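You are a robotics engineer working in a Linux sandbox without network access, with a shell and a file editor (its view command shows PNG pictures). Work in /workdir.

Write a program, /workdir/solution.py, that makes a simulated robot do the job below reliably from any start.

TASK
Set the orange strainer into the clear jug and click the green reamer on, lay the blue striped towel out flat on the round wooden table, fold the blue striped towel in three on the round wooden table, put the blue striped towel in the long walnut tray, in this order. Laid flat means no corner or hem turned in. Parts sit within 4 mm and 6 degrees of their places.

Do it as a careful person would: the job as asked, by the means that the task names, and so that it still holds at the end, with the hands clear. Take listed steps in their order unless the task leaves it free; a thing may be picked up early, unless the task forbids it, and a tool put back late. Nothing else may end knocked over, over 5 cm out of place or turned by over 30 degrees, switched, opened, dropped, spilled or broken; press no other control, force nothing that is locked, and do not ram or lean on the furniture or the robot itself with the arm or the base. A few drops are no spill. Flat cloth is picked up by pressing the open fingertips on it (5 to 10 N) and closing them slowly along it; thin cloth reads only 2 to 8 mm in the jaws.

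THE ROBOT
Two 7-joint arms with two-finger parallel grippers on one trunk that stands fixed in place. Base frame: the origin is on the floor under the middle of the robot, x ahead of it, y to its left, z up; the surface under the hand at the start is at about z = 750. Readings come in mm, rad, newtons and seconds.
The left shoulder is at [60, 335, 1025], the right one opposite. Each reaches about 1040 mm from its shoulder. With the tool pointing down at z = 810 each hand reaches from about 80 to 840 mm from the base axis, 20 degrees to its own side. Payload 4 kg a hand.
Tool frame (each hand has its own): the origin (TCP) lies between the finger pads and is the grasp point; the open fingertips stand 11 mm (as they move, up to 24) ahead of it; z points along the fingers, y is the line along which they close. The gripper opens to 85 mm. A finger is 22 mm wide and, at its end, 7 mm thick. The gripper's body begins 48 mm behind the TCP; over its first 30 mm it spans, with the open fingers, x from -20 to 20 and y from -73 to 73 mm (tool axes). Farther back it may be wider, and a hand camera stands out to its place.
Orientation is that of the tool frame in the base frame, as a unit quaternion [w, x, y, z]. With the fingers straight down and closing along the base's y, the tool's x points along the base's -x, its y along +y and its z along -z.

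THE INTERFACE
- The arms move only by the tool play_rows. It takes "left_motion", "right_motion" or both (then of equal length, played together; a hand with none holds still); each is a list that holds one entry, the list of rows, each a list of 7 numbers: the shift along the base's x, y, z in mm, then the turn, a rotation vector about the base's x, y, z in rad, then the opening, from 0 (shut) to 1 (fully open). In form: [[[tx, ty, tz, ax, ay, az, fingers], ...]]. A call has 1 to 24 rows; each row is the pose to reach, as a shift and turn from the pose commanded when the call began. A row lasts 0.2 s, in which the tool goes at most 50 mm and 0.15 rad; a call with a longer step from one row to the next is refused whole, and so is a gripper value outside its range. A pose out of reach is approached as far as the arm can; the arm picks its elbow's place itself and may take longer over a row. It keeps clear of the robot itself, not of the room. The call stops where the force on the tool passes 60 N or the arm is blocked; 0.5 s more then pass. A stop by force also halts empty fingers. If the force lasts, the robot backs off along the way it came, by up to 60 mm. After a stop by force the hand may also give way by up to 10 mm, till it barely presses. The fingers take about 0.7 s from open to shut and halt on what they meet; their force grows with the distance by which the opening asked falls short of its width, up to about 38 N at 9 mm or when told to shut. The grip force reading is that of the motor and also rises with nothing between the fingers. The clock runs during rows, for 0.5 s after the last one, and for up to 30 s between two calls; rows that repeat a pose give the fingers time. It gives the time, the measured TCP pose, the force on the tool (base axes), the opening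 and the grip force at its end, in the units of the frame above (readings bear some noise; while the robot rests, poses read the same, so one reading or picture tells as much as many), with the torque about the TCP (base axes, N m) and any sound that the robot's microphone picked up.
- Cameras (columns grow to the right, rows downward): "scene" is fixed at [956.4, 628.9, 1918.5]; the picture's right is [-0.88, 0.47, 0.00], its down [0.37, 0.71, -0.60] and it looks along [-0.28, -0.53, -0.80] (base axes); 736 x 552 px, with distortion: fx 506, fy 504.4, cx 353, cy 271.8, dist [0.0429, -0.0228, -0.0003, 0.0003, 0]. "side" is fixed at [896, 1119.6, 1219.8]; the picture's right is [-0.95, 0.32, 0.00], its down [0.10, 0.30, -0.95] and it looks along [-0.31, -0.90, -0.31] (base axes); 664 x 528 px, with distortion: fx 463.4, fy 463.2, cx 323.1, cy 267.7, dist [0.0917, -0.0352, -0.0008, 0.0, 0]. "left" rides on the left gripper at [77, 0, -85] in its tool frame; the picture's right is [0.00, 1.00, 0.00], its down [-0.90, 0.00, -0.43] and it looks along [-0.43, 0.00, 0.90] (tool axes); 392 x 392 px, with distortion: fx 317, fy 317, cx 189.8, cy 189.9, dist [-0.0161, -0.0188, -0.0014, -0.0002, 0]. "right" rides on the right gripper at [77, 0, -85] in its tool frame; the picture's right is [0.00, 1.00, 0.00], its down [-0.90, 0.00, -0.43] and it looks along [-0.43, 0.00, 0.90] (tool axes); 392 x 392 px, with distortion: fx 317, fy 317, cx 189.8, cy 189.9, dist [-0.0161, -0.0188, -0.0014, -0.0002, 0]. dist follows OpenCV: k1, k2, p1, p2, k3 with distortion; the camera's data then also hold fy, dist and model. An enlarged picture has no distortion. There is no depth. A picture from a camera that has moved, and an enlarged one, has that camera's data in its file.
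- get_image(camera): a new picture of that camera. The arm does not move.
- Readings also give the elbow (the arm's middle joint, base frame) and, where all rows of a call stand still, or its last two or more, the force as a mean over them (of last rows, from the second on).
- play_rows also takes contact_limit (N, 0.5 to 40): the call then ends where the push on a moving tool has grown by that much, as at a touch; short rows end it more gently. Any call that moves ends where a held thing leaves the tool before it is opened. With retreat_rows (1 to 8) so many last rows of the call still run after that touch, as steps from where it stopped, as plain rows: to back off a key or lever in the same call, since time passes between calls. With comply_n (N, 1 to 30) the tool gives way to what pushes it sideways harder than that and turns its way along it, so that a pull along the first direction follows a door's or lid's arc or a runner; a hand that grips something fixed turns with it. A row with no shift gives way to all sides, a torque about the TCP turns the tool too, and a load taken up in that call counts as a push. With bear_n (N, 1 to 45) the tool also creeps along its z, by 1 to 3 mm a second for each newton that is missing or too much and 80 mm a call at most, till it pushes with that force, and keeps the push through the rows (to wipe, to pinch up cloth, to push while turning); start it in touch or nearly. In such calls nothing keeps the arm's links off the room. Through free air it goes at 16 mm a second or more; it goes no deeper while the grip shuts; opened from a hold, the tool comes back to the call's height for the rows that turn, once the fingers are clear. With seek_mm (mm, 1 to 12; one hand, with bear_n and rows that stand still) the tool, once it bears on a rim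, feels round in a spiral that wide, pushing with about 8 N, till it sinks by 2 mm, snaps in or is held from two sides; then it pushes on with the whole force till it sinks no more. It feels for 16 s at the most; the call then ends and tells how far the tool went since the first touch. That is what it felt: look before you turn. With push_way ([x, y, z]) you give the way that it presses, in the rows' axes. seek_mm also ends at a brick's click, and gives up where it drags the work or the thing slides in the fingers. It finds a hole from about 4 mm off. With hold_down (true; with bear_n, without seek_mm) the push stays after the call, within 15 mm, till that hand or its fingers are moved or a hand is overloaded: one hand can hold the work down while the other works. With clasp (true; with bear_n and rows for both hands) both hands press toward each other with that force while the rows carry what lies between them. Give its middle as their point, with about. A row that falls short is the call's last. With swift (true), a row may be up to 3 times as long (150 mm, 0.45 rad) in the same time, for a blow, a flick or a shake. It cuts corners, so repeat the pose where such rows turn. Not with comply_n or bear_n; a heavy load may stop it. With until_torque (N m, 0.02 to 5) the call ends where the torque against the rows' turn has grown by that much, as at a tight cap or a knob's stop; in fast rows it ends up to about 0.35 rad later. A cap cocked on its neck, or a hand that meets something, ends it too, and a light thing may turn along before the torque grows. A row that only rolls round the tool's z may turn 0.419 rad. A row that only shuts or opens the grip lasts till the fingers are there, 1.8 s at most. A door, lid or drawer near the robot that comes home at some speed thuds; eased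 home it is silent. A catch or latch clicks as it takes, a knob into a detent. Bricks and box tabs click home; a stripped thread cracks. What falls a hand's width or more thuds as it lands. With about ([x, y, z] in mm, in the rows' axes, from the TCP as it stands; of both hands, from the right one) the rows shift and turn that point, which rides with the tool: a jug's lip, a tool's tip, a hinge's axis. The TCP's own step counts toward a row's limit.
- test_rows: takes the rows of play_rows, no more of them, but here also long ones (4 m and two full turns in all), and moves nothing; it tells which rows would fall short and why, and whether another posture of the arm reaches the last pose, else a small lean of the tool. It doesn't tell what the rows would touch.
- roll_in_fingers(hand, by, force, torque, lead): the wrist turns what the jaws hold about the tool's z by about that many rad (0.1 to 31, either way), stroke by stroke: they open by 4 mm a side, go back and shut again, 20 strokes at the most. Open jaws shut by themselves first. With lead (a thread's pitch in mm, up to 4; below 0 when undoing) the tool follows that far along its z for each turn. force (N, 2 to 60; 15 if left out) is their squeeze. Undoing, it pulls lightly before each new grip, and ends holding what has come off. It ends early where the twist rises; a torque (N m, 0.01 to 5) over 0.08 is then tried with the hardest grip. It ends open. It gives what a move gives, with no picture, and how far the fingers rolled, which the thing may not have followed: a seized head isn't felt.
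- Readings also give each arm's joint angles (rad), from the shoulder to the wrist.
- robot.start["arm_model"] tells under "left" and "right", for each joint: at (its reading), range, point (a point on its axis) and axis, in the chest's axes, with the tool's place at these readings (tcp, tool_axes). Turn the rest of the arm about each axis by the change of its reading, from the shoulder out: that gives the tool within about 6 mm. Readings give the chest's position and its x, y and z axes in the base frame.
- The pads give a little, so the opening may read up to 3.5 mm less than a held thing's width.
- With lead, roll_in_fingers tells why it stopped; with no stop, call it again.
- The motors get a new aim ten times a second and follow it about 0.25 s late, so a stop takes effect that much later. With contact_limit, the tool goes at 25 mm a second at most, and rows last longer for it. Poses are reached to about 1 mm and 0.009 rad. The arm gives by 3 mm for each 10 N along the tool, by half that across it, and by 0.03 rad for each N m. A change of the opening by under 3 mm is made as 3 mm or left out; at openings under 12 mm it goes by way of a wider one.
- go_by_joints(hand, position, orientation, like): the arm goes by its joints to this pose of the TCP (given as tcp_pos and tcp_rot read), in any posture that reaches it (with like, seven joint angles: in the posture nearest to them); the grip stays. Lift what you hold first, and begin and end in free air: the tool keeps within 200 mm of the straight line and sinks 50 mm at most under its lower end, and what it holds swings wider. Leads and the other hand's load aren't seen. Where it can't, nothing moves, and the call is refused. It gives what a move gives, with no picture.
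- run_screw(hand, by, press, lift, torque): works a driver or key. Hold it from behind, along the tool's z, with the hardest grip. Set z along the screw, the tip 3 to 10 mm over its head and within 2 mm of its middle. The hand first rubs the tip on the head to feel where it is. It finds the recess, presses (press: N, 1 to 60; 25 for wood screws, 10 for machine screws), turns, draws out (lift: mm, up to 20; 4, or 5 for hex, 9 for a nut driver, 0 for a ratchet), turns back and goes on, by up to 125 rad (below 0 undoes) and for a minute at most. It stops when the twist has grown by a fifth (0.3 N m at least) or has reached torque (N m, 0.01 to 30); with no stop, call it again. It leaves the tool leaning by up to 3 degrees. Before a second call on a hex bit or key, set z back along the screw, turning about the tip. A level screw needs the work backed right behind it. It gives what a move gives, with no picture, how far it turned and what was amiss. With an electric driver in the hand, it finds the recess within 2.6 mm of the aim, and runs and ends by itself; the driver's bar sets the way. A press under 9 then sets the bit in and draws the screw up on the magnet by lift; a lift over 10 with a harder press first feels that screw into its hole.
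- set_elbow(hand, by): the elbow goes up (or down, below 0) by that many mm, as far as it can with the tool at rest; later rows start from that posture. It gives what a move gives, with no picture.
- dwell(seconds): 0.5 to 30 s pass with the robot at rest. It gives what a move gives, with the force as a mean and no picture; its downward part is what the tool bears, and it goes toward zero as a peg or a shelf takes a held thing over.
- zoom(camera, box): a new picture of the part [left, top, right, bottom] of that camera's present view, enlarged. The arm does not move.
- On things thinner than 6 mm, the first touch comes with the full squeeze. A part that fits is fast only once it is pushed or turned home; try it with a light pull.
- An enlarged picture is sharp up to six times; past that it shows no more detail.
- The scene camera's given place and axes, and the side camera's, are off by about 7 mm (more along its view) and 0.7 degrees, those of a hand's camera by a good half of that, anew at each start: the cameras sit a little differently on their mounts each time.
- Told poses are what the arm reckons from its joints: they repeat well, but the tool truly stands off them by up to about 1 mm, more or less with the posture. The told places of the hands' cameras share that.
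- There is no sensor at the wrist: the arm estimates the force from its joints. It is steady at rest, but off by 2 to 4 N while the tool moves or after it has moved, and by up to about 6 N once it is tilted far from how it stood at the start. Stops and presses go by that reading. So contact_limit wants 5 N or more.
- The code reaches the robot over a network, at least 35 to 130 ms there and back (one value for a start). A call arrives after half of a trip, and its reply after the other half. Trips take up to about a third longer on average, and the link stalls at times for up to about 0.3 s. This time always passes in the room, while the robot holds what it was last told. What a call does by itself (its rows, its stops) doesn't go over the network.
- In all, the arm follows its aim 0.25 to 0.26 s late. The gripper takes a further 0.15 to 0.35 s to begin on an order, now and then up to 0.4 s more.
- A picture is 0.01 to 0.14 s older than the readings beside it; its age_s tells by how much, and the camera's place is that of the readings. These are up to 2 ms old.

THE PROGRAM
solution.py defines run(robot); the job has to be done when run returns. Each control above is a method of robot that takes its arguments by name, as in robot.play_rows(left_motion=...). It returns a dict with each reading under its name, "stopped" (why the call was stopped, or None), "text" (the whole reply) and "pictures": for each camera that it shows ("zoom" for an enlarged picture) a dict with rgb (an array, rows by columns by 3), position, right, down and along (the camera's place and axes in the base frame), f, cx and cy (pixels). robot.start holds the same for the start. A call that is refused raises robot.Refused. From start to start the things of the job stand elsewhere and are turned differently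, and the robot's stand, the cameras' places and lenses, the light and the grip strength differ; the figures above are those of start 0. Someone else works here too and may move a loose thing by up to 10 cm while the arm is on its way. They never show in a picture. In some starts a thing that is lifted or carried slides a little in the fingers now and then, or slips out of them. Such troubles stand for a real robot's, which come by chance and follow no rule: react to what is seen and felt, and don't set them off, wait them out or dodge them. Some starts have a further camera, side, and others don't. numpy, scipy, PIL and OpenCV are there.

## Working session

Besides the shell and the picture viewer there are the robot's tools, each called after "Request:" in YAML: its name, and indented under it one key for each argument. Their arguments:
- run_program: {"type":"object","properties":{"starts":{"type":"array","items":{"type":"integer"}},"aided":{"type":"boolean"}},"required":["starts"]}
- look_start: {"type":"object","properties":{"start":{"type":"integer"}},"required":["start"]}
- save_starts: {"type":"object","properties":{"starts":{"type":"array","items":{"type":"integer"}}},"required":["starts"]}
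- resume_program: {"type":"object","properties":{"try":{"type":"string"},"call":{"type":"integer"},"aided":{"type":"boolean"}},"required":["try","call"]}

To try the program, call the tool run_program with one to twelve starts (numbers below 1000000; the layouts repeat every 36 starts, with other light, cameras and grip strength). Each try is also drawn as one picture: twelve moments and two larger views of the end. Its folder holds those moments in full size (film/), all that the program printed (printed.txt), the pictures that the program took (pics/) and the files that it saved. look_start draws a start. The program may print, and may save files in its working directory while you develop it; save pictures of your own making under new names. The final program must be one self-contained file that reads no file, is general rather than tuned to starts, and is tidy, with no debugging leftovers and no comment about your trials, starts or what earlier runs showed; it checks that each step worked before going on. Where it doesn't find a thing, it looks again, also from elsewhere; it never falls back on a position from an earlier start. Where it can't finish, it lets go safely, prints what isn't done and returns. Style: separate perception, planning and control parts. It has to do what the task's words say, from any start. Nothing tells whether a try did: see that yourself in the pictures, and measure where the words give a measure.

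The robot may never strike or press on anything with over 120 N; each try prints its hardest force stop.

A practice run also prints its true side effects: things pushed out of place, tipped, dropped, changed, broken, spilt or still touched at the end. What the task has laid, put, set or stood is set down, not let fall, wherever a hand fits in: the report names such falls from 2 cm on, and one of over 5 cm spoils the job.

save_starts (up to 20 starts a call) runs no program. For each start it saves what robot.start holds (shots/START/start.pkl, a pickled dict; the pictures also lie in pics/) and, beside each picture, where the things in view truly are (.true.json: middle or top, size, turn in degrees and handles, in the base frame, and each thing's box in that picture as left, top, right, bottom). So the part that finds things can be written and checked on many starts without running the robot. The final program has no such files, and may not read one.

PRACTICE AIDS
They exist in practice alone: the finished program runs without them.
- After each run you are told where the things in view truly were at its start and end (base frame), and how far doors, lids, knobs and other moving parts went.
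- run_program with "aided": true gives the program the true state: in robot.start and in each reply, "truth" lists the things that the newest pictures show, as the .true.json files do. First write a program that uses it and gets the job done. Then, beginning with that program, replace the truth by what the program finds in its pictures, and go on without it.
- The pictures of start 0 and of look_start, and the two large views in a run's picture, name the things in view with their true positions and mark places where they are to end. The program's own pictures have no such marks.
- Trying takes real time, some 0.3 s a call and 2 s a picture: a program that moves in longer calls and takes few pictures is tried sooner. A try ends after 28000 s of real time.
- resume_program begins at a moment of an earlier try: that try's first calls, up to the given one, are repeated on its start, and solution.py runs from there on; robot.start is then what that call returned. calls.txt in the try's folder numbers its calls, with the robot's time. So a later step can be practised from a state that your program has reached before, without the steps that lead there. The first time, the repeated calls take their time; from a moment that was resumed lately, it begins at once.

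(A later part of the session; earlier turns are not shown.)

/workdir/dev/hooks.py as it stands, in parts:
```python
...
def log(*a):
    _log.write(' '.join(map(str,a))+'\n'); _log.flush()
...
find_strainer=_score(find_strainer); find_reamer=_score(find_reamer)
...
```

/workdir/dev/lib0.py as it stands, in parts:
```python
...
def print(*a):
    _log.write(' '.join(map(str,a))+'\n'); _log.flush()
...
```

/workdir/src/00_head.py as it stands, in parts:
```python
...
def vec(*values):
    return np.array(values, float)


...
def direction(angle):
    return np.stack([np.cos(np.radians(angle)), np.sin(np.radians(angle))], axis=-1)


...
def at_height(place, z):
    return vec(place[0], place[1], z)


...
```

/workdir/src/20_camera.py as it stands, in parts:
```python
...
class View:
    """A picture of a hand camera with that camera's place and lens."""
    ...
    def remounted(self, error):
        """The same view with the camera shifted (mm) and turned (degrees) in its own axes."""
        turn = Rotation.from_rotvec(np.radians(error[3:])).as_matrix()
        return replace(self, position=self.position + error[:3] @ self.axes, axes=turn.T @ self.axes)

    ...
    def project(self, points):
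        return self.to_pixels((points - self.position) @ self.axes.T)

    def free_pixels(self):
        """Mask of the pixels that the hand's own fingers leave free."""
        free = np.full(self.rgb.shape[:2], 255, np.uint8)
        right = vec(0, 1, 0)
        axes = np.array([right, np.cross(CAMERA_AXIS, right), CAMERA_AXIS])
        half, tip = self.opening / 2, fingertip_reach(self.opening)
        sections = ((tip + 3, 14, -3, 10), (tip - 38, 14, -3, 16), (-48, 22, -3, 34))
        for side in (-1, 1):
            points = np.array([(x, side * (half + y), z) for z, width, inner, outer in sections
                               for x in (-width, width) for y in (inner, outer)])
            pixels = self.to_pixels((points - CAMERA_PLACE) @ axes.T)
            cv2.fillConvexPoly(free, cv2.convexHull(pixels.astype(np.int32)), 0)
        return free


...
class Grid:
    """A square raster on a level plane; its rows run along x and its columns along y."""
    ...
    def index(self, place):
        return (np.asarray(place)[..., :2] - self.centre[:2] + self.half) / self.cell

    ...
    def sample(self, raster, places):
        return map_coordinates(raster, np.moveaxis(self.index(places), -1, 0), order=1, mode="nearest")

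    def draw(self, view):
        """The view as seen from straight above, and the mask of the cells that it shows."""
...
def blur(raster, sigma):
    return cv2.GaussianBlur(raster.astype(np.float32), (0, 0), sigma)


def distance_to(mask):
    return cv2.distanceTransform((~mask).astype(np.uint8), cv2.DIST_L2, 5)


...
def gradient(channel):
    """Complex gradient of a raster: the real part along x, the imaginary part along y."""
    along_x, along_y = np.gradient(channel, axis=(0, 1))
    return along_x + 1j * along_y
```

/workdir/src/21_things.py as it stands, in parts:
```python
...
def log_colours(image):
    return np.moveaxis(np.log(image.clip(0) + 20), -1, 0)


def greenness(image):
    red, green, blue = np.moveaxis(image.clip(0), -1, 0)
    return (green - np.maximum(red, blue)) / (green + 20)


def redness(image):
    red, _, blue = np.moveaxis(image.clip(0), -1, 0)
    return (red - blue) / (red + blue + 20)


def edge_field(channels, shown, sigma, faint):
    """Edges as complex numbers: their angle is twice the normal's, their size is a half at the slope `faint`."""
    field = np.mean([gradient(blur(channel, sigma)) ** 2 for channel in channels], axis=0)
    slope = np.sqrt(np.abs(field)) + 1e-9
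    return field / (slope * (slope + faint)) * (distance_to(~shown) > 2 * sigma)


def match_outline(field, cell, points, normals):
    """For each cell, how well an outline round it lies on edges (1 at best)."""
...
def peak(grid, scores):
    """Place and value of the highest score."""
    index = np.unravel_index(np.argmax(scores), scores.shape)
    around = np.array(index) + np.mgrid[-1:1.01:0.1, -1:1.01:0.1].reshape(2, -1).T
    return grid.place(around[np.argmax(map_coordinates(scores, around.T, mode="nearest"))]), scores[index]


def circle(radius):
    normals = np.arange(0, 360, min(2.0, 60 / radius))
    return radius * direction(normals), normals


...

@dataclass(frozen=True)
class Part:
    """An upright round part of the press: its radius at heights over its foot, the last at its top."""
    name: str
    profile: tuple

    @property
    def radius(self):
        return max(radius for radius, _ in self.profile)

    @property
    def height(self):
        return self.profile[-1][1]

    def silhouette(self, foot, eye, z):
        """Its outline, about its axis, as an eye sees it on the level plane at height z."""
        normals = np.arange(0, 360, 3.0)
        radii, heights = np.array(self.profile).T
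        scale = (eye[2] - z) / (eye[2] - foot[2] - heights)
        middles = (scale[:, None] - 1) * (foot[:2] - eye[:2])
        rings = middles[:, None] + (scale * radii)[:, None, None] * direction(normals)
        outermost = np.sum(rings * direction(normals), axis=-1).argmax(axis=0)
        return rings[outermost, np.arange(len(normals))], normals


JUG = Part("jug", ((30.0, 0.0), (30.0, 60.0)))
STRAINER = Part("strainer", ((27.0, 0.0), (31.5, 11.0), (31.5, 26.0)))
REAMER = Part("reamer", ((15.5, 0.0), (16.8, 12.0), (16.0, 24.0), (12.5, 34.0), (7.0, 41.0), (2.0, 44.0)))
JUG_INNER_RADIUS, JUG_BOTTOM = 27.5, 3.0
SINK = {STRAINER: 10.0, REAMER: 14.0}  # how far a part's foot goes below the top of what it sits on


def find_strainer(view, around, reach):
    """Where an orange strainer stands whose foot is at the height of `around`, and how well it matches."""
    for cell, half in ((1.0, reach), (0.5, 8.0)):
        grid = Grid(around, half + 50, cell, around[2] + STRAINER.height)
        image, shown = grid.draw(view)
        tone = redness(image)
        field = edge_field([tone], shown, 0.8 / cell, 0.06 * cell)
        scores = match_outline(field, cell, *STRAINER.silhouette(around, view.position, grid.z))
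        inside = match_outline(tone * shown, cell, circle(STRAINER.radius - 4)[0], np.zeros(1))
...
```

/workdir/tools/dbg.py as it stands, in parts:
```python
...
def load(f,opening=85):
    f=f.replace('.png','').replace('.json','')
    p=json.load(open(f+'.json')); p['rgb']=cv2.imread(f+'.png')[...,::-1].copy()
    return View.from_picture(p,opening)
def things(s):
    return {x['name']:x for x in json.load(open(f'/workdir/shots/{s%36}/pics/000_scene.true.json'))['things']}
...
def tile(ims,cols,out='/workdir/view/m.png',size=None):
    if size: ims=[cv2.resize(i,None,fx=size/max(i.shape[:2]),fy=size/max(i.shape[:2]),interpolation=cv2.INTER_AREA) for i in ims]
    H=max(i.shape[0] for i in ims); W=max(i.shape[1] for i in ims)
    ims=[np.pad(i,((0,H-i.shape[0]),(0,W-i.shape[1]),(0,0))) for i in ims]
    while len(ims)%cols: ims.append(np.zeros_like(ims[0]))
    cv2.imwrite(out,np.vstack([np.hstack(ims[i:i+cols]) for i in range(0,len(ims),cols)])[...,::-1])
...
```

Request:
resume_program:
  try: "036_start13"
  call: 24
  aided: true

```text
start 13: the program ran to its end; ended at 129 s after 42 calls; force stops 0; side effects: press strainer is still touched; picture: runs/038_start13/film.png
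truly, at the start (base frame, mm): press jug middle [666.0, 9.0, 784.0], turned -90.0 degrees; press strainer middle [751.0, 9.0, 767.0], turned -90.0 degrees; reamer middle [706.0, 94.0, 776.0], turned -90.0 degrees; blue striped towel middle [636.0, -218.0, 770.0], its own corners [[526.0, -175.0, 756.0], [535.0, -283.0, 753.0], [664.0, -245.0, 780.0], [733.0, -155.0, 751.0]], 24% lying open; round wooden table top [883.0, -231.0, 750.0], turned -90.0 degrees; long walnut tray inside top [771.0, -506.0, 755.0], turned -90.0 degrees
truly, at the end (base frame, mm): press jug middle [668.0, 4.0, 784.0], turned -92.0 degrees; press strainer middle [669.0, 4.0, 839.0], turned -94.0 degrees; reamer middle [706.0, 94.0, 776.0], turned -90.0 degrees; blue striped towel middle [636.0, -218.0, 770.0], its own corners [[526.0, -175.0, 756.0], [535.0, -283.0, 753.0], [664.0, -245.0, 780.0], [733.0, -155.0, 751.0]], 24% lying open; round wooden table top [883.0, -231.0, 750.0], turned -90.0 degrees; long walnut tray inside top [771.0, -506.0, 755.0], turned -90.0 degrees; press tray middle [706.0, 49.0, 756.0], turned -90.0 degrees
```

```bash
cd /workdir && cat runs/038_start13/log.txt | grep -v '  J ' | cut -c1-420
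```

```text
jug [666.   9. 784.] strainer [667.  10. 841.] off (2.5, 0)
      3   55.0 n3 | r [670.1   9.  844.6] F[-0.5  0.6  2.4] w62.9 g30 s-13
      4   60.9 n6 | r [670.4   9.7 831.3] F[-0.5 -0.2  2.9] w62.9 g29 s-12 the right tool went since the first touch: [-0.8, 0.6, -10.0] stopped in row 6 (right hand): it sank and bears again, or is held from two sides; the commanded pose is now the measured one
stopped stopped in row 6 (right hand): it sank and bears again, or is held from two sides; the commanded pose is now the measured one
after (array([669.,   9., 784.]), 0) (array([669.,   9., 817.]), 0)
      7   62.6 n4 | r [669.9  10.1 859.2] F[ 0.7 -1.5  0.6] w62.9 g29 s-13
jug [669.   9. 784.] strainer [669.   9. 845.] off (0, -2.5)
     10   64.2 n3 | r [670.1   7.5 843.8] F[-0.7 -0.1  2.5] w62.9 g29 s-12
     11   67.5 n6 | r [670.7   8.4 831.1] F[ 1.2 -1.8  2.1] w62.9 g30 s-12 the right tool went since the first touch: [-0.3, 1.1, -9.8] stopped in row 6 (right hand): it sank and bears again, or is held from two sides; the commanded pose is now the measured one
stopped stopped in row 6 (right hand): it sank and bears again, or is held from two sides; the commanded pose is now the measured one
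after (array([669.,   7., 784.]), 0) (array([669.,   8., 817.]), 0)
     14   69.2 n4 | r [670.5   8.6 859.1] F[ 0.8 -1.  -0.2] w62.9 g29 s-12
jug [669.   7. 784.] strainer [670.   8. 845.] off (2.5, 2.5)
     17   70.7 n3 | r [672.2  10.4 844. ] F[0.  0.8 3.6] w62.9 g29 s-12
     18   75.6 n6 | r [674.9   9.  830.9] F[-0.3 -1.3  2.2] w62.9 g30 s-12 the right tool went since the first touch: [2.2, -2.0, -10.1] stopped in row 6 (right hand): it sank and bears again, or is held from two sides; the commanded pose is now the measured one
stopped stopped in row 6 (right hand): it sank and bears again, or is held from two sides; the commanded pose is now the measured one
after (array([673.,   9., 784.]), 0) (array([674.,   8., 817.]), 0)
     21   77.3 n4 | r [675.    9.1 858.3] F[-0.4 -0.2  0.3] w62.9 g29 s-12
jug [673.   9. 784.] strainer [674.   8. 845.] off (-4, 0)
     24   78.8 n3 | r [670.4  10.5 843.2] F[ 0.7 -0.6  2. ] w62.9 g29 s-12
     25   84.3 n6 | r [672.8   8.4 830.3] F[ 0.6 -0.1  3.4] w62.9 g29 s-12 the right tool went since the first touch: [1.6, -2.5, -10.2] stopped in row 6 (right hand): it sank and bears again, or is held from two sides; the commanded pose is now the measured one
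stopped stopped in row 6 (right hand): it sank and bears again, or is held from two sides; the commanded pose is now the measured one
after (array([671.,   8., 784.]), 0) (array([671.,   7., 817.]), 0)
     28   86.0 n4 | r [672.8   8.6 858. ] F[ 1.1  0.8 -0.4] w62.9 g28 s-12
jug [671.   7. 784.] strainer [671.   7. 845.] off (0, 0)
     31   87.6 n3 | r [673.4   8.7 842.7] F[1.4 0.4 1.6] w62.9 g29 s-12
     32  105.6 n6 | r [673.    7.5 830.1] F[ 0.8 -1.   9.7] w62.9 g29 s-11 the right tool went since the first touch: [-0.3, -1.2, -0.1]
stopped None
after (array([672.,   7., 784.]), 0) (array([672.,   7., 817.]), 0)
     35  107.3 n4 | r [670.6   6.8 851.3] F[-1.  -0.3  2.4] w62.9 g29 s-11
jug [669.   6. 784.] strainer [669.   6. 838.] off (1.2, 0)
     38  108.6 n2 | r [672.5   7.1 843.1] F[ 0.  -1.1  2.1] w62.9 g29 s-12
     39  126.8 n6 | r [671.9   6.  829.8] F[ 1.5 -1.  10. ] w62.9 g29 s-10 the right tool went since the first touch: [-0.4, -1.3, -0.1]
stopped None
after (array([671.,   6., 784.]), 0) (array([670.,   5., 817.]), 0)
     42  128.5 n4 | r [670.3   5.1 851.7] F[ 1.1 -0.5 -0.3] w62.9 g28 s-11
```

```bash
cd /workdir && grep -A9 '>> pinch' runs/023_start24/log.txt | head -44 | cut -c1-200; grep -A8 '>> pinch' runs/023_start1/log.txt | head -20 | cut -c1-200
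```

```text
>> pinch call 5 t17
      6   21.8 n17 | r [ 724.4 -100.1  800.2] F[0.9 0.5 1.3] w46.0 g0 s-13
      7   24.0 n8 | r [ 724.8 -100.3  774.6] F[-0.6  0.7  8. ] w46.4 g1 s-13
      8   25.9 n1 | r [724.9 -97.9 777.4] F[-3.2  3.   8.5] w13.6 g2 s-13
      9   27.9 n2 | r [725.1 -99.4 777.5] F[-0.8  1.4  4.9] w3.2 g29 s-13
     10   29.2 n3 | r [ 723.7 -101.1  796.6] F[ 0.3  2.7 -0.7] w3.2 g29 s-13
     11   34.7 n23 | r [ 462.9  -57.3 1336.6] F[0.4 0.9 0.5] w2.8 g29 s-3
     12   38.8 n12 | r [ 463.   -57.7 1338.3] F[0.4 2.  2.9] w2.8 g29 s-3
     13   44.7 n24 | r [ 921.4 -298.5  791. ] F[0.3 2.5 0.5] w2.8 g29 s-7
>> take_trailing_corner call 13 t45
--
>> pinch call 17 t53
     18   59.8 n21 | l [ 567.9 -106.1  800.3] F[ 1.7 -3.1  0.5] w46.0 g0 s19
     19   62.0 n8 | l [ 568.1 -106.4  773.3] F[0.4 0.5 5.8] w46.4 g1 s19
     20   64.4 n1 | l [ 569.  -108.   775.8] F[ 1.8 -2.2  8.8] w12.4 g2 s19
     21   66.0 n2 | l [ 568.2 -107.3  775.8] F[ 2.2 -3.5  4.7] w2.0 g29 s19
     22   67.3 n3 | l [ 567.  -105.9  796.9] F[ 2.5 -0.4  0.1] w2.0 g29 s19
== take_trailing_corner -> True
>> lay_doubled call 22 t67
     23   72.1 n15 | l [ 771.4   19.7 1081.2] F[ 0.1  1.6 -2.1] w2.0 g28 s25 | r [ 772.7 -391.1 1081.2] F[ 1.5  1.  -0.8] w2.8 g29 s2
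>> spread call 23 t72
--
>> pinch call 32 t95
     33   99.9 n16 | l [498.   22.  798.6] F[-0.3 -0.5 -1.2] w46.8 g0 s13 | r [694.6 -89.1 798.6] F[-1.   2.1 -2. ] w46.4 g0 s-13
     34  102.2 n8 | l [498.4  20.4 773.1] F[ 0.7 -2.   8.4] w47.2 g2 s13 | r [695.4 -88.3 773.5] F[-1.3  0.6  7. ] w46.8 g1 s-13
     35  103.6 n1 | l [498.7  17.2 776.5] F[-1.6 -2.7 12.7] w14.4 g3 s13 | r [696.1 -89.4 776.3] F[-2.  -1.3 11.2] w13.6 g2 s-12
     36  109.4 n2 | l [498.5  20.4 776.5] F[ 0.5 -0.3  6.8] w6.4 g7 s13 | r [695.7 -88.1 776.2] F[-2.1  0.8  5.8] w2.0 g28 s-13
     37  111.2 n3 | l [498.3  21.4 797.5] F[ 1.8  0.7 -1. ] w2.8 g29 s13 | r [695.1 -88.4 797.8] F[-0.6  2.3 -0.5] w2.0 g29 s-14
>> lay_inward call 37 t111
     38  116.5 n17 | l [ 678.6  -48.3 1220.1] F[-0.2 -0.6 -3. ] w2.8 g29 s23 | r [ 688.5 -279.3 1222.5] F[ 0.   3.1 -1. ] w2.0 g29 s-6
     39  120.4 n16 | l [ 835.4  -50.7 1073.2] F[ 1.2 -0.2 -1.8] w2.8 g29 s26 | r [ 838.3 -283.8 1077.9] F[-1.   1.6  2.7] w1.6 g29 s-7
     40  124.2 n16 | l [484.  -53.5 804.2] F[ 0.5 -0.5 -2.7] w2.8 g29 s17 | r [ 486.1 -283.7  804.5] F[-0.9 -0.4  2.8] w1.6 g29 s-4
--
>> pinch call 47 t138
     48  145.4 n22 | l [864.1  17.6 800.6] F[-0.7  2.9 -2.1] w46.4 g0 s28 | r [ 879.8 -256.5  802.5] F[-0.9  0.7  0.6] w46.4 g0 s-45
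     49  147.6 n8 | l [864.6  17.8 773.9] F[0.2 0.3 1.9] w46.4 g1 s29 | r [ 880.  -256.6  775.4] F[1.4 1.  4.9] w46.4 g0 s-47
     50  148.4 n1 | l [864.5  17.7 773.9] F[0.8 0.2 2.8] w46.4 g1 s29 | r [ 880.5 -256.7  775.3] F[0.6 1.  6.5] w46.8 g1 s-47
     51  150.1 n1 | l [864.   15.  775.7] F[-1.4 -1.1  3.7] w11.2 g1 s30 | r [ 880.8 -255.1  777.5] F[-1.1  1.9  6.6] w13.2 g1 s-47
     52  155.9 n2 | l [863.2  14.2 775.7] F[-1.3 -2.6  3.4] w3.2 g8 s29 | r [ 879.7 -252.9  777.7] F[-1.8  3.   5.4] w4.0 g6 s-47
     53  157.1 n3 | l [864.   16.7 795.2] F[ 2.4 -1.8 -2.9] w2.0 g4 s29 | r [ 879.5 -255.5  798.8] F[-1.8  3.  -0.1] w3.2 g4 s-47
>> lay_outward call 53 t157
     54  159.2 elbow right 32 -> s-18 
     55  165.4 n17 | l [ 541.   -33.8 1159.8] F[-1.2  1.4 -1. ] w2.0 g5 s12 | r [ 545.8 -288.2 1161. ] F[-1.4 -0.8 -0.1] w1.6 g28 s-4
>> pinch call 7 t20
      8   25.4 n17 | r [569.2 -90.6 799. ] F[0.4 0.8 3. ] w46.0 g0 s-4
      9   27.6 n8 | r [570.  -91.  773.4] F[-0.4  0.3 10.4] w46.3 g1 s-4
     10   29.6 n1 | r [570.9 -89.1 776. ] F[ 0.8  0.7 12.4] w11.7 g3 s-4
     11   35.4 n2 | r [570.6 -90.7 776.2] F[1.3 0.8 6.6] w3.6 g11 s-4
     12   36.6 n3 | r [568.9 -90.8 797.7] F[3.  1.1 0.2] w3.1 g10 s-4
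     13   42.2 n23 | r [ 317.4  -61.9 1338.5] F[1.9 0.4 0.8] w3.1 g10 s-1
     14   45.8 n12 | r [ 317.4  -61.9 1338.2] F[0.6 0.4 2.4] w3.1 g10 s-1
     15   51.5 n24 | r [ 781.  -297.9  793.6] F[ 1.1 -1.9  1.4] w3.1 g10 s5
--
>> pinch call 19 t59
     20   64.7 n21 | l [415.6 -96.9 798.7] F[-0.9 -1.1 -0.7] w46.8 g0 s33
     21   66.9 n8 | l [416.6 -97.  772.8] F[-2.4  0.6  6.9] w46.8 g1 s32
     22   69.0 n1 | l [416.9 -99.  775.4] F[-0.5 -3.7  9.8] w12.7 g2 s32
     23   70.8 n2 | l [416.4 -98.2 775.6] F[-0.4 -2.6  6. ] w2.1 g38 s32
     24   72.0 n3 | l [416.2 -97.  797.9] F[ 0.  -2.1 -1.3] w2.1 g38 s32
== take_trailing_corner -> True
>> lay_doubled call 24 t72
     25   73.6 elbow left 33 -> s16 
--
```

```bash
cd /workdir && cat > /tmp/a.py <<'EOF'
exec(open('/workdir/tools/dbg.py').read())
# scan (r,h) rings of the strainer in views with known rim position
out=[]
for f,foot in (('036_start13/pics/044',(668,9,804)),('036_start13/pics/021',(751,9,754)),('036_start13/pics/018',(751,9,754)),('036_start13/pics/012',(751,9,754))):
    v=load('/workdir/runs/%s_right'%f)
    foot,sc=find_strainer(v,vec(*foot),15)
    hs=np.arange(0,36,1.0); rs=np.arange(2,35,0.25); M=np.zeros((2,len(hs),len(rs)))
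    for i,h in enumerate(hs):
        g=Grid(foot,45,0.25,foot[2]+h); im,sh=g.draw(v)
        for k,ch in enumerate((redness(im),np.log(im[...,0].clip(0)+20))):
            G=gradient(blur(ch,1.5))*4
            for j,r in enumerate(rs):
                a=np.arange(0,360,4.0); P=foot[:2]+r*direction(a)
                M[k,i,j]=np.median((g.sample(G,P)*np.exp(-1j*np.radians(a))).real)
    im=np.hstack([np.dstack([np.clip(m*900,0,255),np.clip(abs(m)*300,0,255),np.clip(-m*900,0,255)]) for m in M]).astype(np.uint8)
    out.append(cv2.resize(im[::-1],None,fx=5,fy=5,interpolation=cv2.INTER_NEAREST))
    for k in range(2):
        m=M[k]; from scipy.ndimage import maximum_filter
        pk=np.argwhere((abs(m)==maximum_filter(abs(m),(15,7)))&(abs(m)>0.04))
        print(f,k,[(rs[j],hs[i],round(m[i,j],2)) for i,j in pk])
tile(out,1)
EOF
python3 /tmp/a.py 2>&1 | sed 's/np.float64//g'
```

```text
036_start13/pics/044 0 [((7.0), (2.0), (-0.08)), ((2.5), (11.0), (-0.06)), ((9.25), (11.0), (-0.12)), ((23.0), (14.0), (0.13)), ((33.75), (21.0), (-0.17)), ((7.0), (22.0), (-0.06)), ((32.25), (23.0), (-0.15)), ((5.75), (25.0), (-0.04)), ((31.25), (25.0), (-0.15)), ((3.5), (27.0), (-0.07)), ((29.5), (28.0), (-0.14))]
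036_start13/pics/044 1 [((15.5), (0.0), (-0.04)), ((8.0), (1.0), (0.12)), ((29.75), (2.0), (0.1)), ((18.5), (9.0), (-0.06)), ((11.75), (10.0), (0.04)), ((3.25), (13.0), (0.14)), ((24.0), (13.0), (0.13)), ((27.5), (13.0), (-0.04)), ((9.25), (15.0), (-0.21)), ((32.5), (15.0), (0.05)), ((22.5), (16.0), (0.13)), ((15.0), (22.0), (0.04)), ((4.5), (25.0), (-0.13)), ((17.75), (26.0), (0.06)), ((2.5), (27.0), (-0.19)), ((29.5), (28.0), (0.17)), ((32.25), (29.0), (-0.1))]
036_start13/pics/021 0 [((2.0), (12.0), (0.07)), ((31.75), (24.0), (-0.22)), ((30.0), (33.0), (-0.23)), ((7.25), (34.0), (-0.15)), ((9.0), (34.0), (-0.13)), ((19.75), (34.0), (0.13)), ((21.5), (35.0), (0.12))]
036_start13/pics/021 1 [((31.75), (3.0), (0.09)), ((34.0), (14.0), (-0.09)), ((2.25), (17.0), (-0.05)), ((24.75), (20.0), (-0.05)), ((22.0), (27.0), (0.07)), ((9.0), (31.0), (-0.07)), ((26.5), (34.0), (0.1)), ((2.0), (35.0), (-0.05)), ((7.0), (35.0), (-0.11)), ((16.0), (35.0), (-0.09)), ((30.25), (35.0), (-0.1))]
036_start13/pics/018 0 [((24.5), (5.0), (0.08)), ((22.0), (6.0), (0.12)), ((8.25), (10.0), (-0.1)), ((10.25), (10.0), (-0.1)), ((2.25), (16.0), (0.06)), ((23.75), (19.0), (0.09)), ((32.0), (20.0), (-0.12)), ((33.75), (25.0), (-0.11)), ((30.5), (32.0), (-0.14)), ((5.0), (33.0), (-0.07))]
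036_start13/pics/018 1 [((2.0), (0.0), (0.04)), ((25.5), (1.0), (0.06)), ((18.0), (2.0), (-0.05)), ((22.0), (5.0), (0.05)), ((24.0), (9.0), (0.04)), ((10.0), (13.0), (-0.06)), ((2.0), (15.0), (-0.07)), ((21.5), (15.0), (0.05)), ((27.75), (16.0), (0.06)), ((6.25), (22.0), (-0.09)), ((34.5), (22.0), (-0.13)), ((31.25), (29.0), (-0.13)), ((21.0), (32.0), (-0.04)), ((26.0), (35.0), (0.07))]
036_start13/pics/012 0 [((8.0), (5.0), (-0.1)), ((21.75), (8.0), (0.11)), ((10.25), (12.0), (-0.11)), ((2.0), (15.0), (0.05)), ((7.25), (22.0), (-0.1)), ((31.75), (22.0), (-0.12)), ((2.0), (28.0), (0.06)), ((33.25), (30.0), (-0.11)), ((30.25), (33.0), (-0.14)), ((5.0), (34.0), (-0.09))]
036_start13/pics/012 1 [((26.5), (2.0), (0.07)), ((7.25), (6.0), (-0.07)), ((25.25), (6.0), (0.06)), ((18.0), (7.0), (-0.05)), ((23.75), (13.0), (0.05)), ((2.0), (15.0), (-0.06)), ((21.5), (16.0), (0.05)), ((27.5), (18.0), (0.06)), ((34.0), (26.0), (-0.13)), ((2.0), (30.0), (-0.05)), ((5.5), (30.0), (-0.08)), ((31.25), (30.0), (-0.13)), ((11.5), (34.0), (-0.05)), ((25.25), (35.0), (0.05))]
```

```bash
cd /workdir && cat > /tmp/a.py <<'EOF'
exec(open('/workdir/tools/dbg.py').read())
ims=[]
for s in (0,1,4,7,12,13,24,29):
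    fs=sorted(glob.glob('/workdir/runs/036_start%d/pics/*_right.png'%s))
    v=load(fs[6]); im=v.rgb.astype(np.float32)
    r,g,b=np.moveaxis(im,-1,0)
    new=np.minimum(g-b,2*(g-r)+0.15*g)/(g+20)
    old=greenness(im)
    T=things(s); c=v.project(np.array(T['reamer']['centre'])).astype(int)
    cut=lambda a:a[c[1]-40:c[1]+40,c[0]-40:c[0]+40]
    g3=lambda a:np.dstack([np.clip(a*600,0,255),np.clip(a*600,0,255),np.clip(a*600,0,255)]).astype(np.uint8)
    ims.append(cv2.resize(np.vstack([cut(v.rgb),g3(cut(old)),g3(cut(new))]),None,fx=2.2,fy=2.2))
    far=np.ones(new.shape,bool); far[c[1]-30:c[1]+30,c[0]-30:c[0]+30]=0
    near=lambda a:a[c[1]-12:c[1]+12,c[0]-12:c[0]+12]
    print(s,'old in',(np.percentile(near(old),[5,25,50])*100).round(),'out',(np.percentile(old[far],[90,99,99.9])*100).round(),'new in',(np.percentile(near(new),[5,25,50])*100).round(),'out',(np.percentile(new[far],[90,99,99.9])*100).round())
tile(ims,8)
EOF
python3 /tmp/a.py
```

```text
0 old in [24. 28. 29.] out [0. 4. 8.] new in [38. 52. 57.] out [1. 5. 8.]
1 old in [18. 20. 23.] out [-1.  1.  3.] new in [43. 52. 56.] out [ 2.  7. 13.]
4 old in [ 6. 20. 25.] out [-1.  1.  4.] new in [ 7. 41. 52.] out [-1.  3.  5.]
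7 old in [ 4. 22. 24.] out [-1.  1.  2.] new in [10. 49. 56.] out [ 0.  6. 11.]
12 old in [ 3. 21. 23.] out [-1.  1.  2.] new in [15. 49. 57.] out [ 7. 10. 12.]
13 old in [19. 21. 22.] out [-5. -3. -2.] new in [51. 54. 56.] out [2. 4. 7.]
24 old in [ 0.  8. 23.] out [-0.  3.  8.] new in [14. 27. 53.] out [ 3.  6. 10.]
29 old in [ 9. 15. 22.] out [0. 2. 3.] new in [17. 40. 54.] out [ 4.  9. 12.]
```

View /workdir/view/m.png

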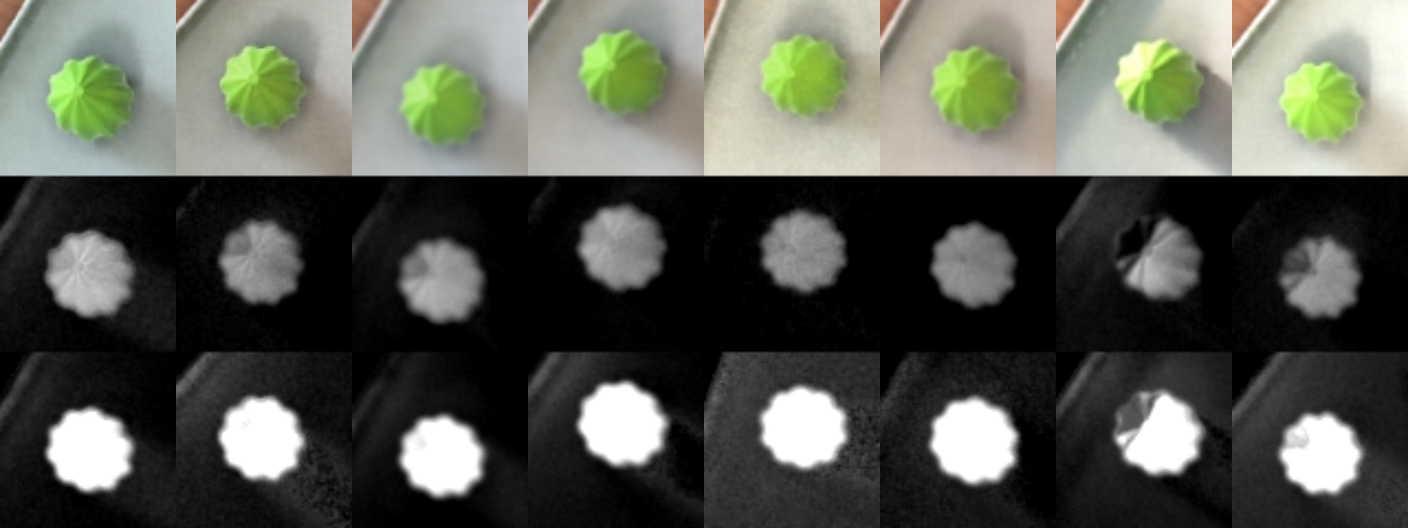

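```bash
cd /workdir && python3 - <<'EOF'
s=open('src/21_things.py').read()
a=s.index('def greenness'); b=s.index('def edge_field')
s=s[:a]+'''def redness(image):
    red, _, blue = np.moveaxis(image.clip(0), -1, 0)
    return (red - blue) / (red + blue + 20)


def green_share(image, cell):
    """For each cell, from 0 to 1, whether it is lime green or the yellowish highlight beside such green."""
    red, green, blue = np.moveaxis(blur(image.clip(0), 0.5 / cell), -1, 0)
    lime = np.clip((green - blue) / (green + 20) / 0.1 - 1.4, 0, 1) * (green > 0.93 * red)
    return lime * (distance_to((lime == 1) & (green > 1.08 * red)) * cell < 15)


'''+s[b:]
a=s.index('@dataclass(frozen=True)')
s=s[:a]+'''@dataclass(frozen=True)
class Part:
    """An upright round part of the press: its radius at heights over its foot, the last at its top."""
    name: str
    profile: tuple
    match: object
    least_score: float

    @property
    def radius(self):
        return max(radius for radius, _ in self.profile)

    @property
    def height(self):
        return self.profile[-1][1]

    def surface_points(self, foot):
        return foot + np.array([[(*radius * direction(angle), height) for angle in range(0, 360, 6)]
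                                for radius, height in self.profile]).reshape(-1, 3)

    def find(self, view, around, reach):
        """Where the part stands, if its foot is at the height of `around`, and how well it matches there."""
        for cell, half in ((1.0, reach), (0.5, 6.0)):
            grid = Grid(around, half + 40, cell, around[2])
            place, score = peak(grid, self.match(view, grid))
            around = at_height(place, around[2])
        return around, score if view.shows(self.surface_points(around)) else 0.0


def match_jug(view, grid):
    """Scores for the clear jug's foot in each cell, from the two edges of its rim and that of its bottom."""
    scores = 0
    for height, radii in ((60.0, (30.0, 27.5)), (3.0, (27.5,))):
        image, shown = replace(grid, z=grid.z + height).draw(view)
        coloured = (blur(redness(image), 1 / grid.cell) > 0.5) | (green_share(image, grid.cell) > 0.5)
        clear = shown & (distance_to(coloured) * grid.cell > 2)
        field = edge_field([log_colours(image).mean(axis=0)], clear, 0.7 / grid.cell, 0.012 * grid.cell)
        scores = scores + sum(match_outline(field, grid.cell, *circle(radius)) for radius in radii) / 3
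    return scores


def match_strainer(view, grid):
    """Scores for the strainer's foot, from the rings where orange ends or begins: rim, grey sieve and hub."""
    scores = 0
    for radius, height, outward_rise, weight in STRAINER_RINGS:
        image, shown = replace(grid, z=grid.z + height).draw(view)
        slope = gradient(blur(redness(image), 0.7 / grid.cell)) * shown
        points, normals = circle(radius)
        field = slope / (np.abs(slope) + 0.05 * grid.cell)
        scores = scores + weight * outward_rise * match_outline(field, grid.cell, points, normals / 2)
    return scores


def match_reamer(view, grid):
    """Scores for the reamer's foot: green all over its silhouette, and none round it."""
    level, eye = replace(grid, z=grid.z + REAMER_WAIST), view.position
    image, shown = level.draw(view)
    rays = REAMER.surface_points(grid.centre) - eye
    points = (eye + rays * (level.z - eye[2]) / rays[:, 2:] - grid.centre)[:, :2] / grid.cell
    reach = int(np.abs(points).max() + 8 / grid.cell)
    body = np.zeros((2 * reach + 1,) * 2, np.uint8)
    cv2.fillConvexPoly(body, cv2.convexHull(np.round(16 * (reach - points[:, ::-1])).astype(np.int32)), 1, shift=4)
    inner, away = blur(body, 1.0 / grid.cell), distance_to(body > 0) * grid.cell
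    ring = (away > 1.5) & (away < 6)
    return fftconvolve(green_share(image, grid.cell) * shown, inner / inner.sum() - ring / ring.sum(), mode="same")


JUG = Part("jug", ((30.0, 0.0), (30.0, 60.0)), match_jug, 0.33)
STRAINER = Part("strainer", ((27.0, 0.0), (31.5, 11.0), (31.5, 26.0)), match_strainer, 0.35)
REAMER = Part("reamer", ((15.5, 0.0), (16.8, 12.0), (16.0, 24.0), (12.5, 34.0), (7.0, 41.0), (2.0, 44.0)),
              match_reamer, 0.7)
STRAINER_RINGS = ((31.5, 26.0, -1, 0.4), (22.5, 12.0, 1, 0.4), (9.0, 12.0, -1, 0.2))
REAMER_WAIST = 15.0
SEEN_AT = {JUG: 45.0, STRAINER: 19.0, REAMER: REAMER_WAIST}  # mean height over its foot of what shows a part
SINK = {STRAINER: 10.0, REAMER: 14.0}  # how far a part's foot goes below the top of what it sits on


def fit_mount(views, sightings):
    """The camera's error of mounting (see View.remounted) that makes all sightings of each thing agree.

    `sightings` holds for each thing the points at which views show it, by the number of the view.
    Each view may also be off by a small shift of its own, as the arm is. Returns the error and the worst misfit.
    """
    def misfits(unknown):
        error, shifts = unknown[:6], unknown[6:].reshape(-1, 2)
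        rows = [error / vec(3, 3, 5, 0.35, 0.35, 0.35) * 0.25, shifts.ravel() / 0.7 * 0.25]
        for seen in sightings:
            places = []
            for number, point in seen.items():
                view, moved = views[number], views[number].remounted(error)
                ray = view.axes @ (point - view.position) @ moved.axes
                places.append((moved.position + ray * (point[2] - moved.position[2]) / ray[2])[:2] + shifts[number])
            rows.append((places - np.mean(places, axis=0)).ravel())
        return np.concatenate(rows)

    fit = least_squares(misfits, np.zeros(6 + 2 * len(views)))
    return fit.x[:6], np.abs(fit.fun[len(fit.x):]).max()


'''
open('src/21_things.py','w').write(s)
s=open('src/20_camera.py').read()
s=s.replace('''    def free_pixels(self):''','''    def shows(self, points):
        columns, rows = self.project(points).T
        return map_coordinates(self.free_pixels(), [rows, columns], order=0).all()

    def free_pixels(self):''')
open('src/20_camera.py','w').write(s)
EOF
mv src/52_press.py /tmp/52_press_old.py
cat > /tmp/a.py <<'EOF'
exec(open('/workdir/tools/dbg.py').read())
import time
N={JUG:'press jug',STRAINER:'press strainer',REAMER:'reamer'}
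for s in (0,1,4,7,12,13,24,29):
    fs=sorted(glob.glob('/workdir/runs/036_start%d/pics/*_right.png'%s)); T=things(s)
    for f in fs[4:8]:
        v=load(f); out=[]
        for p in N:
            c=np.array(T[N[p]]['centre']); c[2]=754
            t=time.time(); foot,sc=p.find(v,c+[20,20,0],150); t=time.time()-t
            out.append('%s %.2f %s'%(p.name[0],sc,(foot-c)[:2]))
        c=np.array(T[N[STRAINER]]['centre']); c[2]=754
        hs=[STRAINER.find(v,c+[0,0,h],10)[1] for h in (-10,-5,0,5,10,50)]
        print(s,f[-13:-10],*out,'h',(np.array(hs)*100).round())
EOF
python3 /tmp/a.py
```

```text
0 012 j 0.65 [-2.2 -0.5] s 0.73 [-1.1 -1.1] r 0.93 [-1.6 -0.3] h [66. 71. 73. 75. 75. 25.]
0 016 j 0.63 [-2.5 -1.2] s 0.73 [-1.7 -1.5] r 0.93 [-2.  -0.7] h [71. 72. 73. 74. 74. 26.]
0 020 j 0.64 [-3. -1.] s 0.74 [-2.1 -1.4] r 0.93 [-2.4 -0.7] h [70. 72. 74. 75. 75. 23.]
0 022 j 0.00 [-3.4 -1.9] s 0.78 [-2. -1.] r 0.00 [-2.  -0.9] h [62. 70. 78. 81. 77. 13.]
1 014 j 0.66 [2.1 3. ] s 0.71 [2.2 2. ] r 0.93 [2.2 2.5] h [68. 69. 71. 72. 71. 23.]
1 018 j 0.67 [-2.8  2. ] s 0.70 [-3.1  1.3] r 0.92 [-2.6  1.2] h [68. 69. 70. 71. 69. 18.]
1 020 j 0.66 [-0.8  3.7] s 0.71 [-0.7  3.1] r 0.93 [-0.5  3.2] h [69. 69. 71. 71. 70. 16.]
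1 023 j 0.26 [89.8 65.8] s 0.78 [0.5 2.8] r 0.00 [1.1 2.2] h [69. 72. 78. 78. 68. 14.]
4 013 j 0.63 [-2.4  4.4] s 0.71 [-4.4  4. ] r 0.90 [-4.1  2.7] h [68. 70. 71. 70. 68. 16.]
4 017 j 0.55 [-0.  -3.1] s 0.71 [-2.1 -3.7] r 0.89 [-1.7 -5.1] h [68. 70. 71. 70. 68.  0.]
4 019 j 0.55 [-3.1 -0. ] s 0.71 [-5.1 -0.4] r 0.89 [-4.8 -1.8] h [68. 70. 71. 70. 68. 16.]
4 022 j 0.27 [ 85.2 -10.1] s 0.77 [-4.9 -0.5] r 0.00 [-3.8 -2.8] h [70. 76. 77. 70. 54. 12.]
7 013 j 0.00 [ 3.3 -3. ] s 0.71 [ 5.1 -3.9] r 0.94 [ 4.8 -2.7] h [66. 69. 71. 72. 72. 26.]
7 017 j 0.60 [0.9 7.2] s 0.72 [2.  6.8] r 0.95 [1.8 7.8] h [69. 71. 72. 73. 73. 23.]
7 021 j 0.59 [5. 3.] s 0.72 [6.4 2.5] r 0.94 [6.2 3.4] h [68. 70. 72. 73. 73. 22.]
7 023 j 0.00 [5.9 2. ] s 0.75 [5.7 2. ] r 0.00 [5.6 2.9] h [62. 68. 75. 79. 76.  0.]
12 014 j 0.00 [ 5.8 -3.8] s 0.69 [ 4.8 -3.9] r 0.95 [ 5.  -5.3] h [67. 67. 69. 69. 67. 15.]
12 018 j 0.50 [4.4 4.6] s 0.65 [2.4 4.9] r 0.94 [3.  3.2] h [65. 64. 65. 65. 62.  0.]
12 022 j 0.54 [7.  0.5] s 0.70 [6.2 0.6] r 0.95 [ 6.2 -0.6] h [67. 68. 70. 71. 69. 16.]
12 024 j 0.00 [ 7.7 -1.1] s 0.76 [ 5.1 -0.8] r 0.00 [ 6.3 -1.9] h [68. 73. 76. 72. 56.  0.]
13 012 j 0.60 [-1.7 -1.5] s 0.69 [ 0.2 -1.7] r 0.96 [ 0.  -0.3] h [65. 67. 69. 70. 71. 26.]
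13 016 j 0.58 [ 0.1 -0.6] s 0.69 [ 2.1 -0.4] r 0.96 [1.9 0.8] h [66. 68. 69. 71. 71.  0.]
13 018 j 0.57 [-0.4 -1.5] s 0.69 [ 1.9 -1.5] r 0.96 [ 1.5 -0.2] h [64. 67. 69. 71. 72. 25.]
13 021 j 0.00 [-2.2 -1.1] s 0.71 [ 1.4 -1. ] r 0.00 [ 0.3 -0.4] h [62. 66. 71. 77. 77.  0.]
24 013 j 0.52 [ 1.6 -3.7] s 0.55 [ 3.8 -4.2] r 0.83 [ 3.4 -4.9] h [59. 57. 55. 53. 55. 14.]
24 016 j 0.58 [4.2 1.6] s 0.58 [4.8 0. ] r 0.90 [5.6 1.1] h [59. 58. 58. 58. 60. 12.]
24 018 j 0.54 [ 3.8 -1.6] s 0.58 [ 4.8 -2.6] r 0.88 [ 5.3 -2. ] h [60. 59. 58. 58. 59.  0.]
24 021 j 0.30 [ 91.  -11.2] s 0.63 [ 5.2 -3.2] r 0.00 [ 4.6 -1.5] h [61. 61. 63. 70. 68. 13.]
29 012 j 0.43 [-1.7  3.5] s 0.71 [-4.6  4.3] r 0.89 [-3.2  1.3] h [71. 71. 71. 68. 61. 16.]
29 016 j 0.50 [-0.6 -3.5] s 0.65 [-3.8 -2. ] r 0.90 [-2.1 -5.4] h [66. 66. 65. 62. 55.  0.]
29 020 j 0.40 [-2.2 -0.5] s 0.66 [-5.8  0.9] r 0.90 [-4.2 -2.3] h [66. 67. 66. 63. 56. 16.]
29 022 j 0.27 [88.9 -8.9] s 0.66 [-3.7 -1.1] r 0.89 [-1.2 -5.5] h [76. 75. 66. 47. 39. 14.]
```

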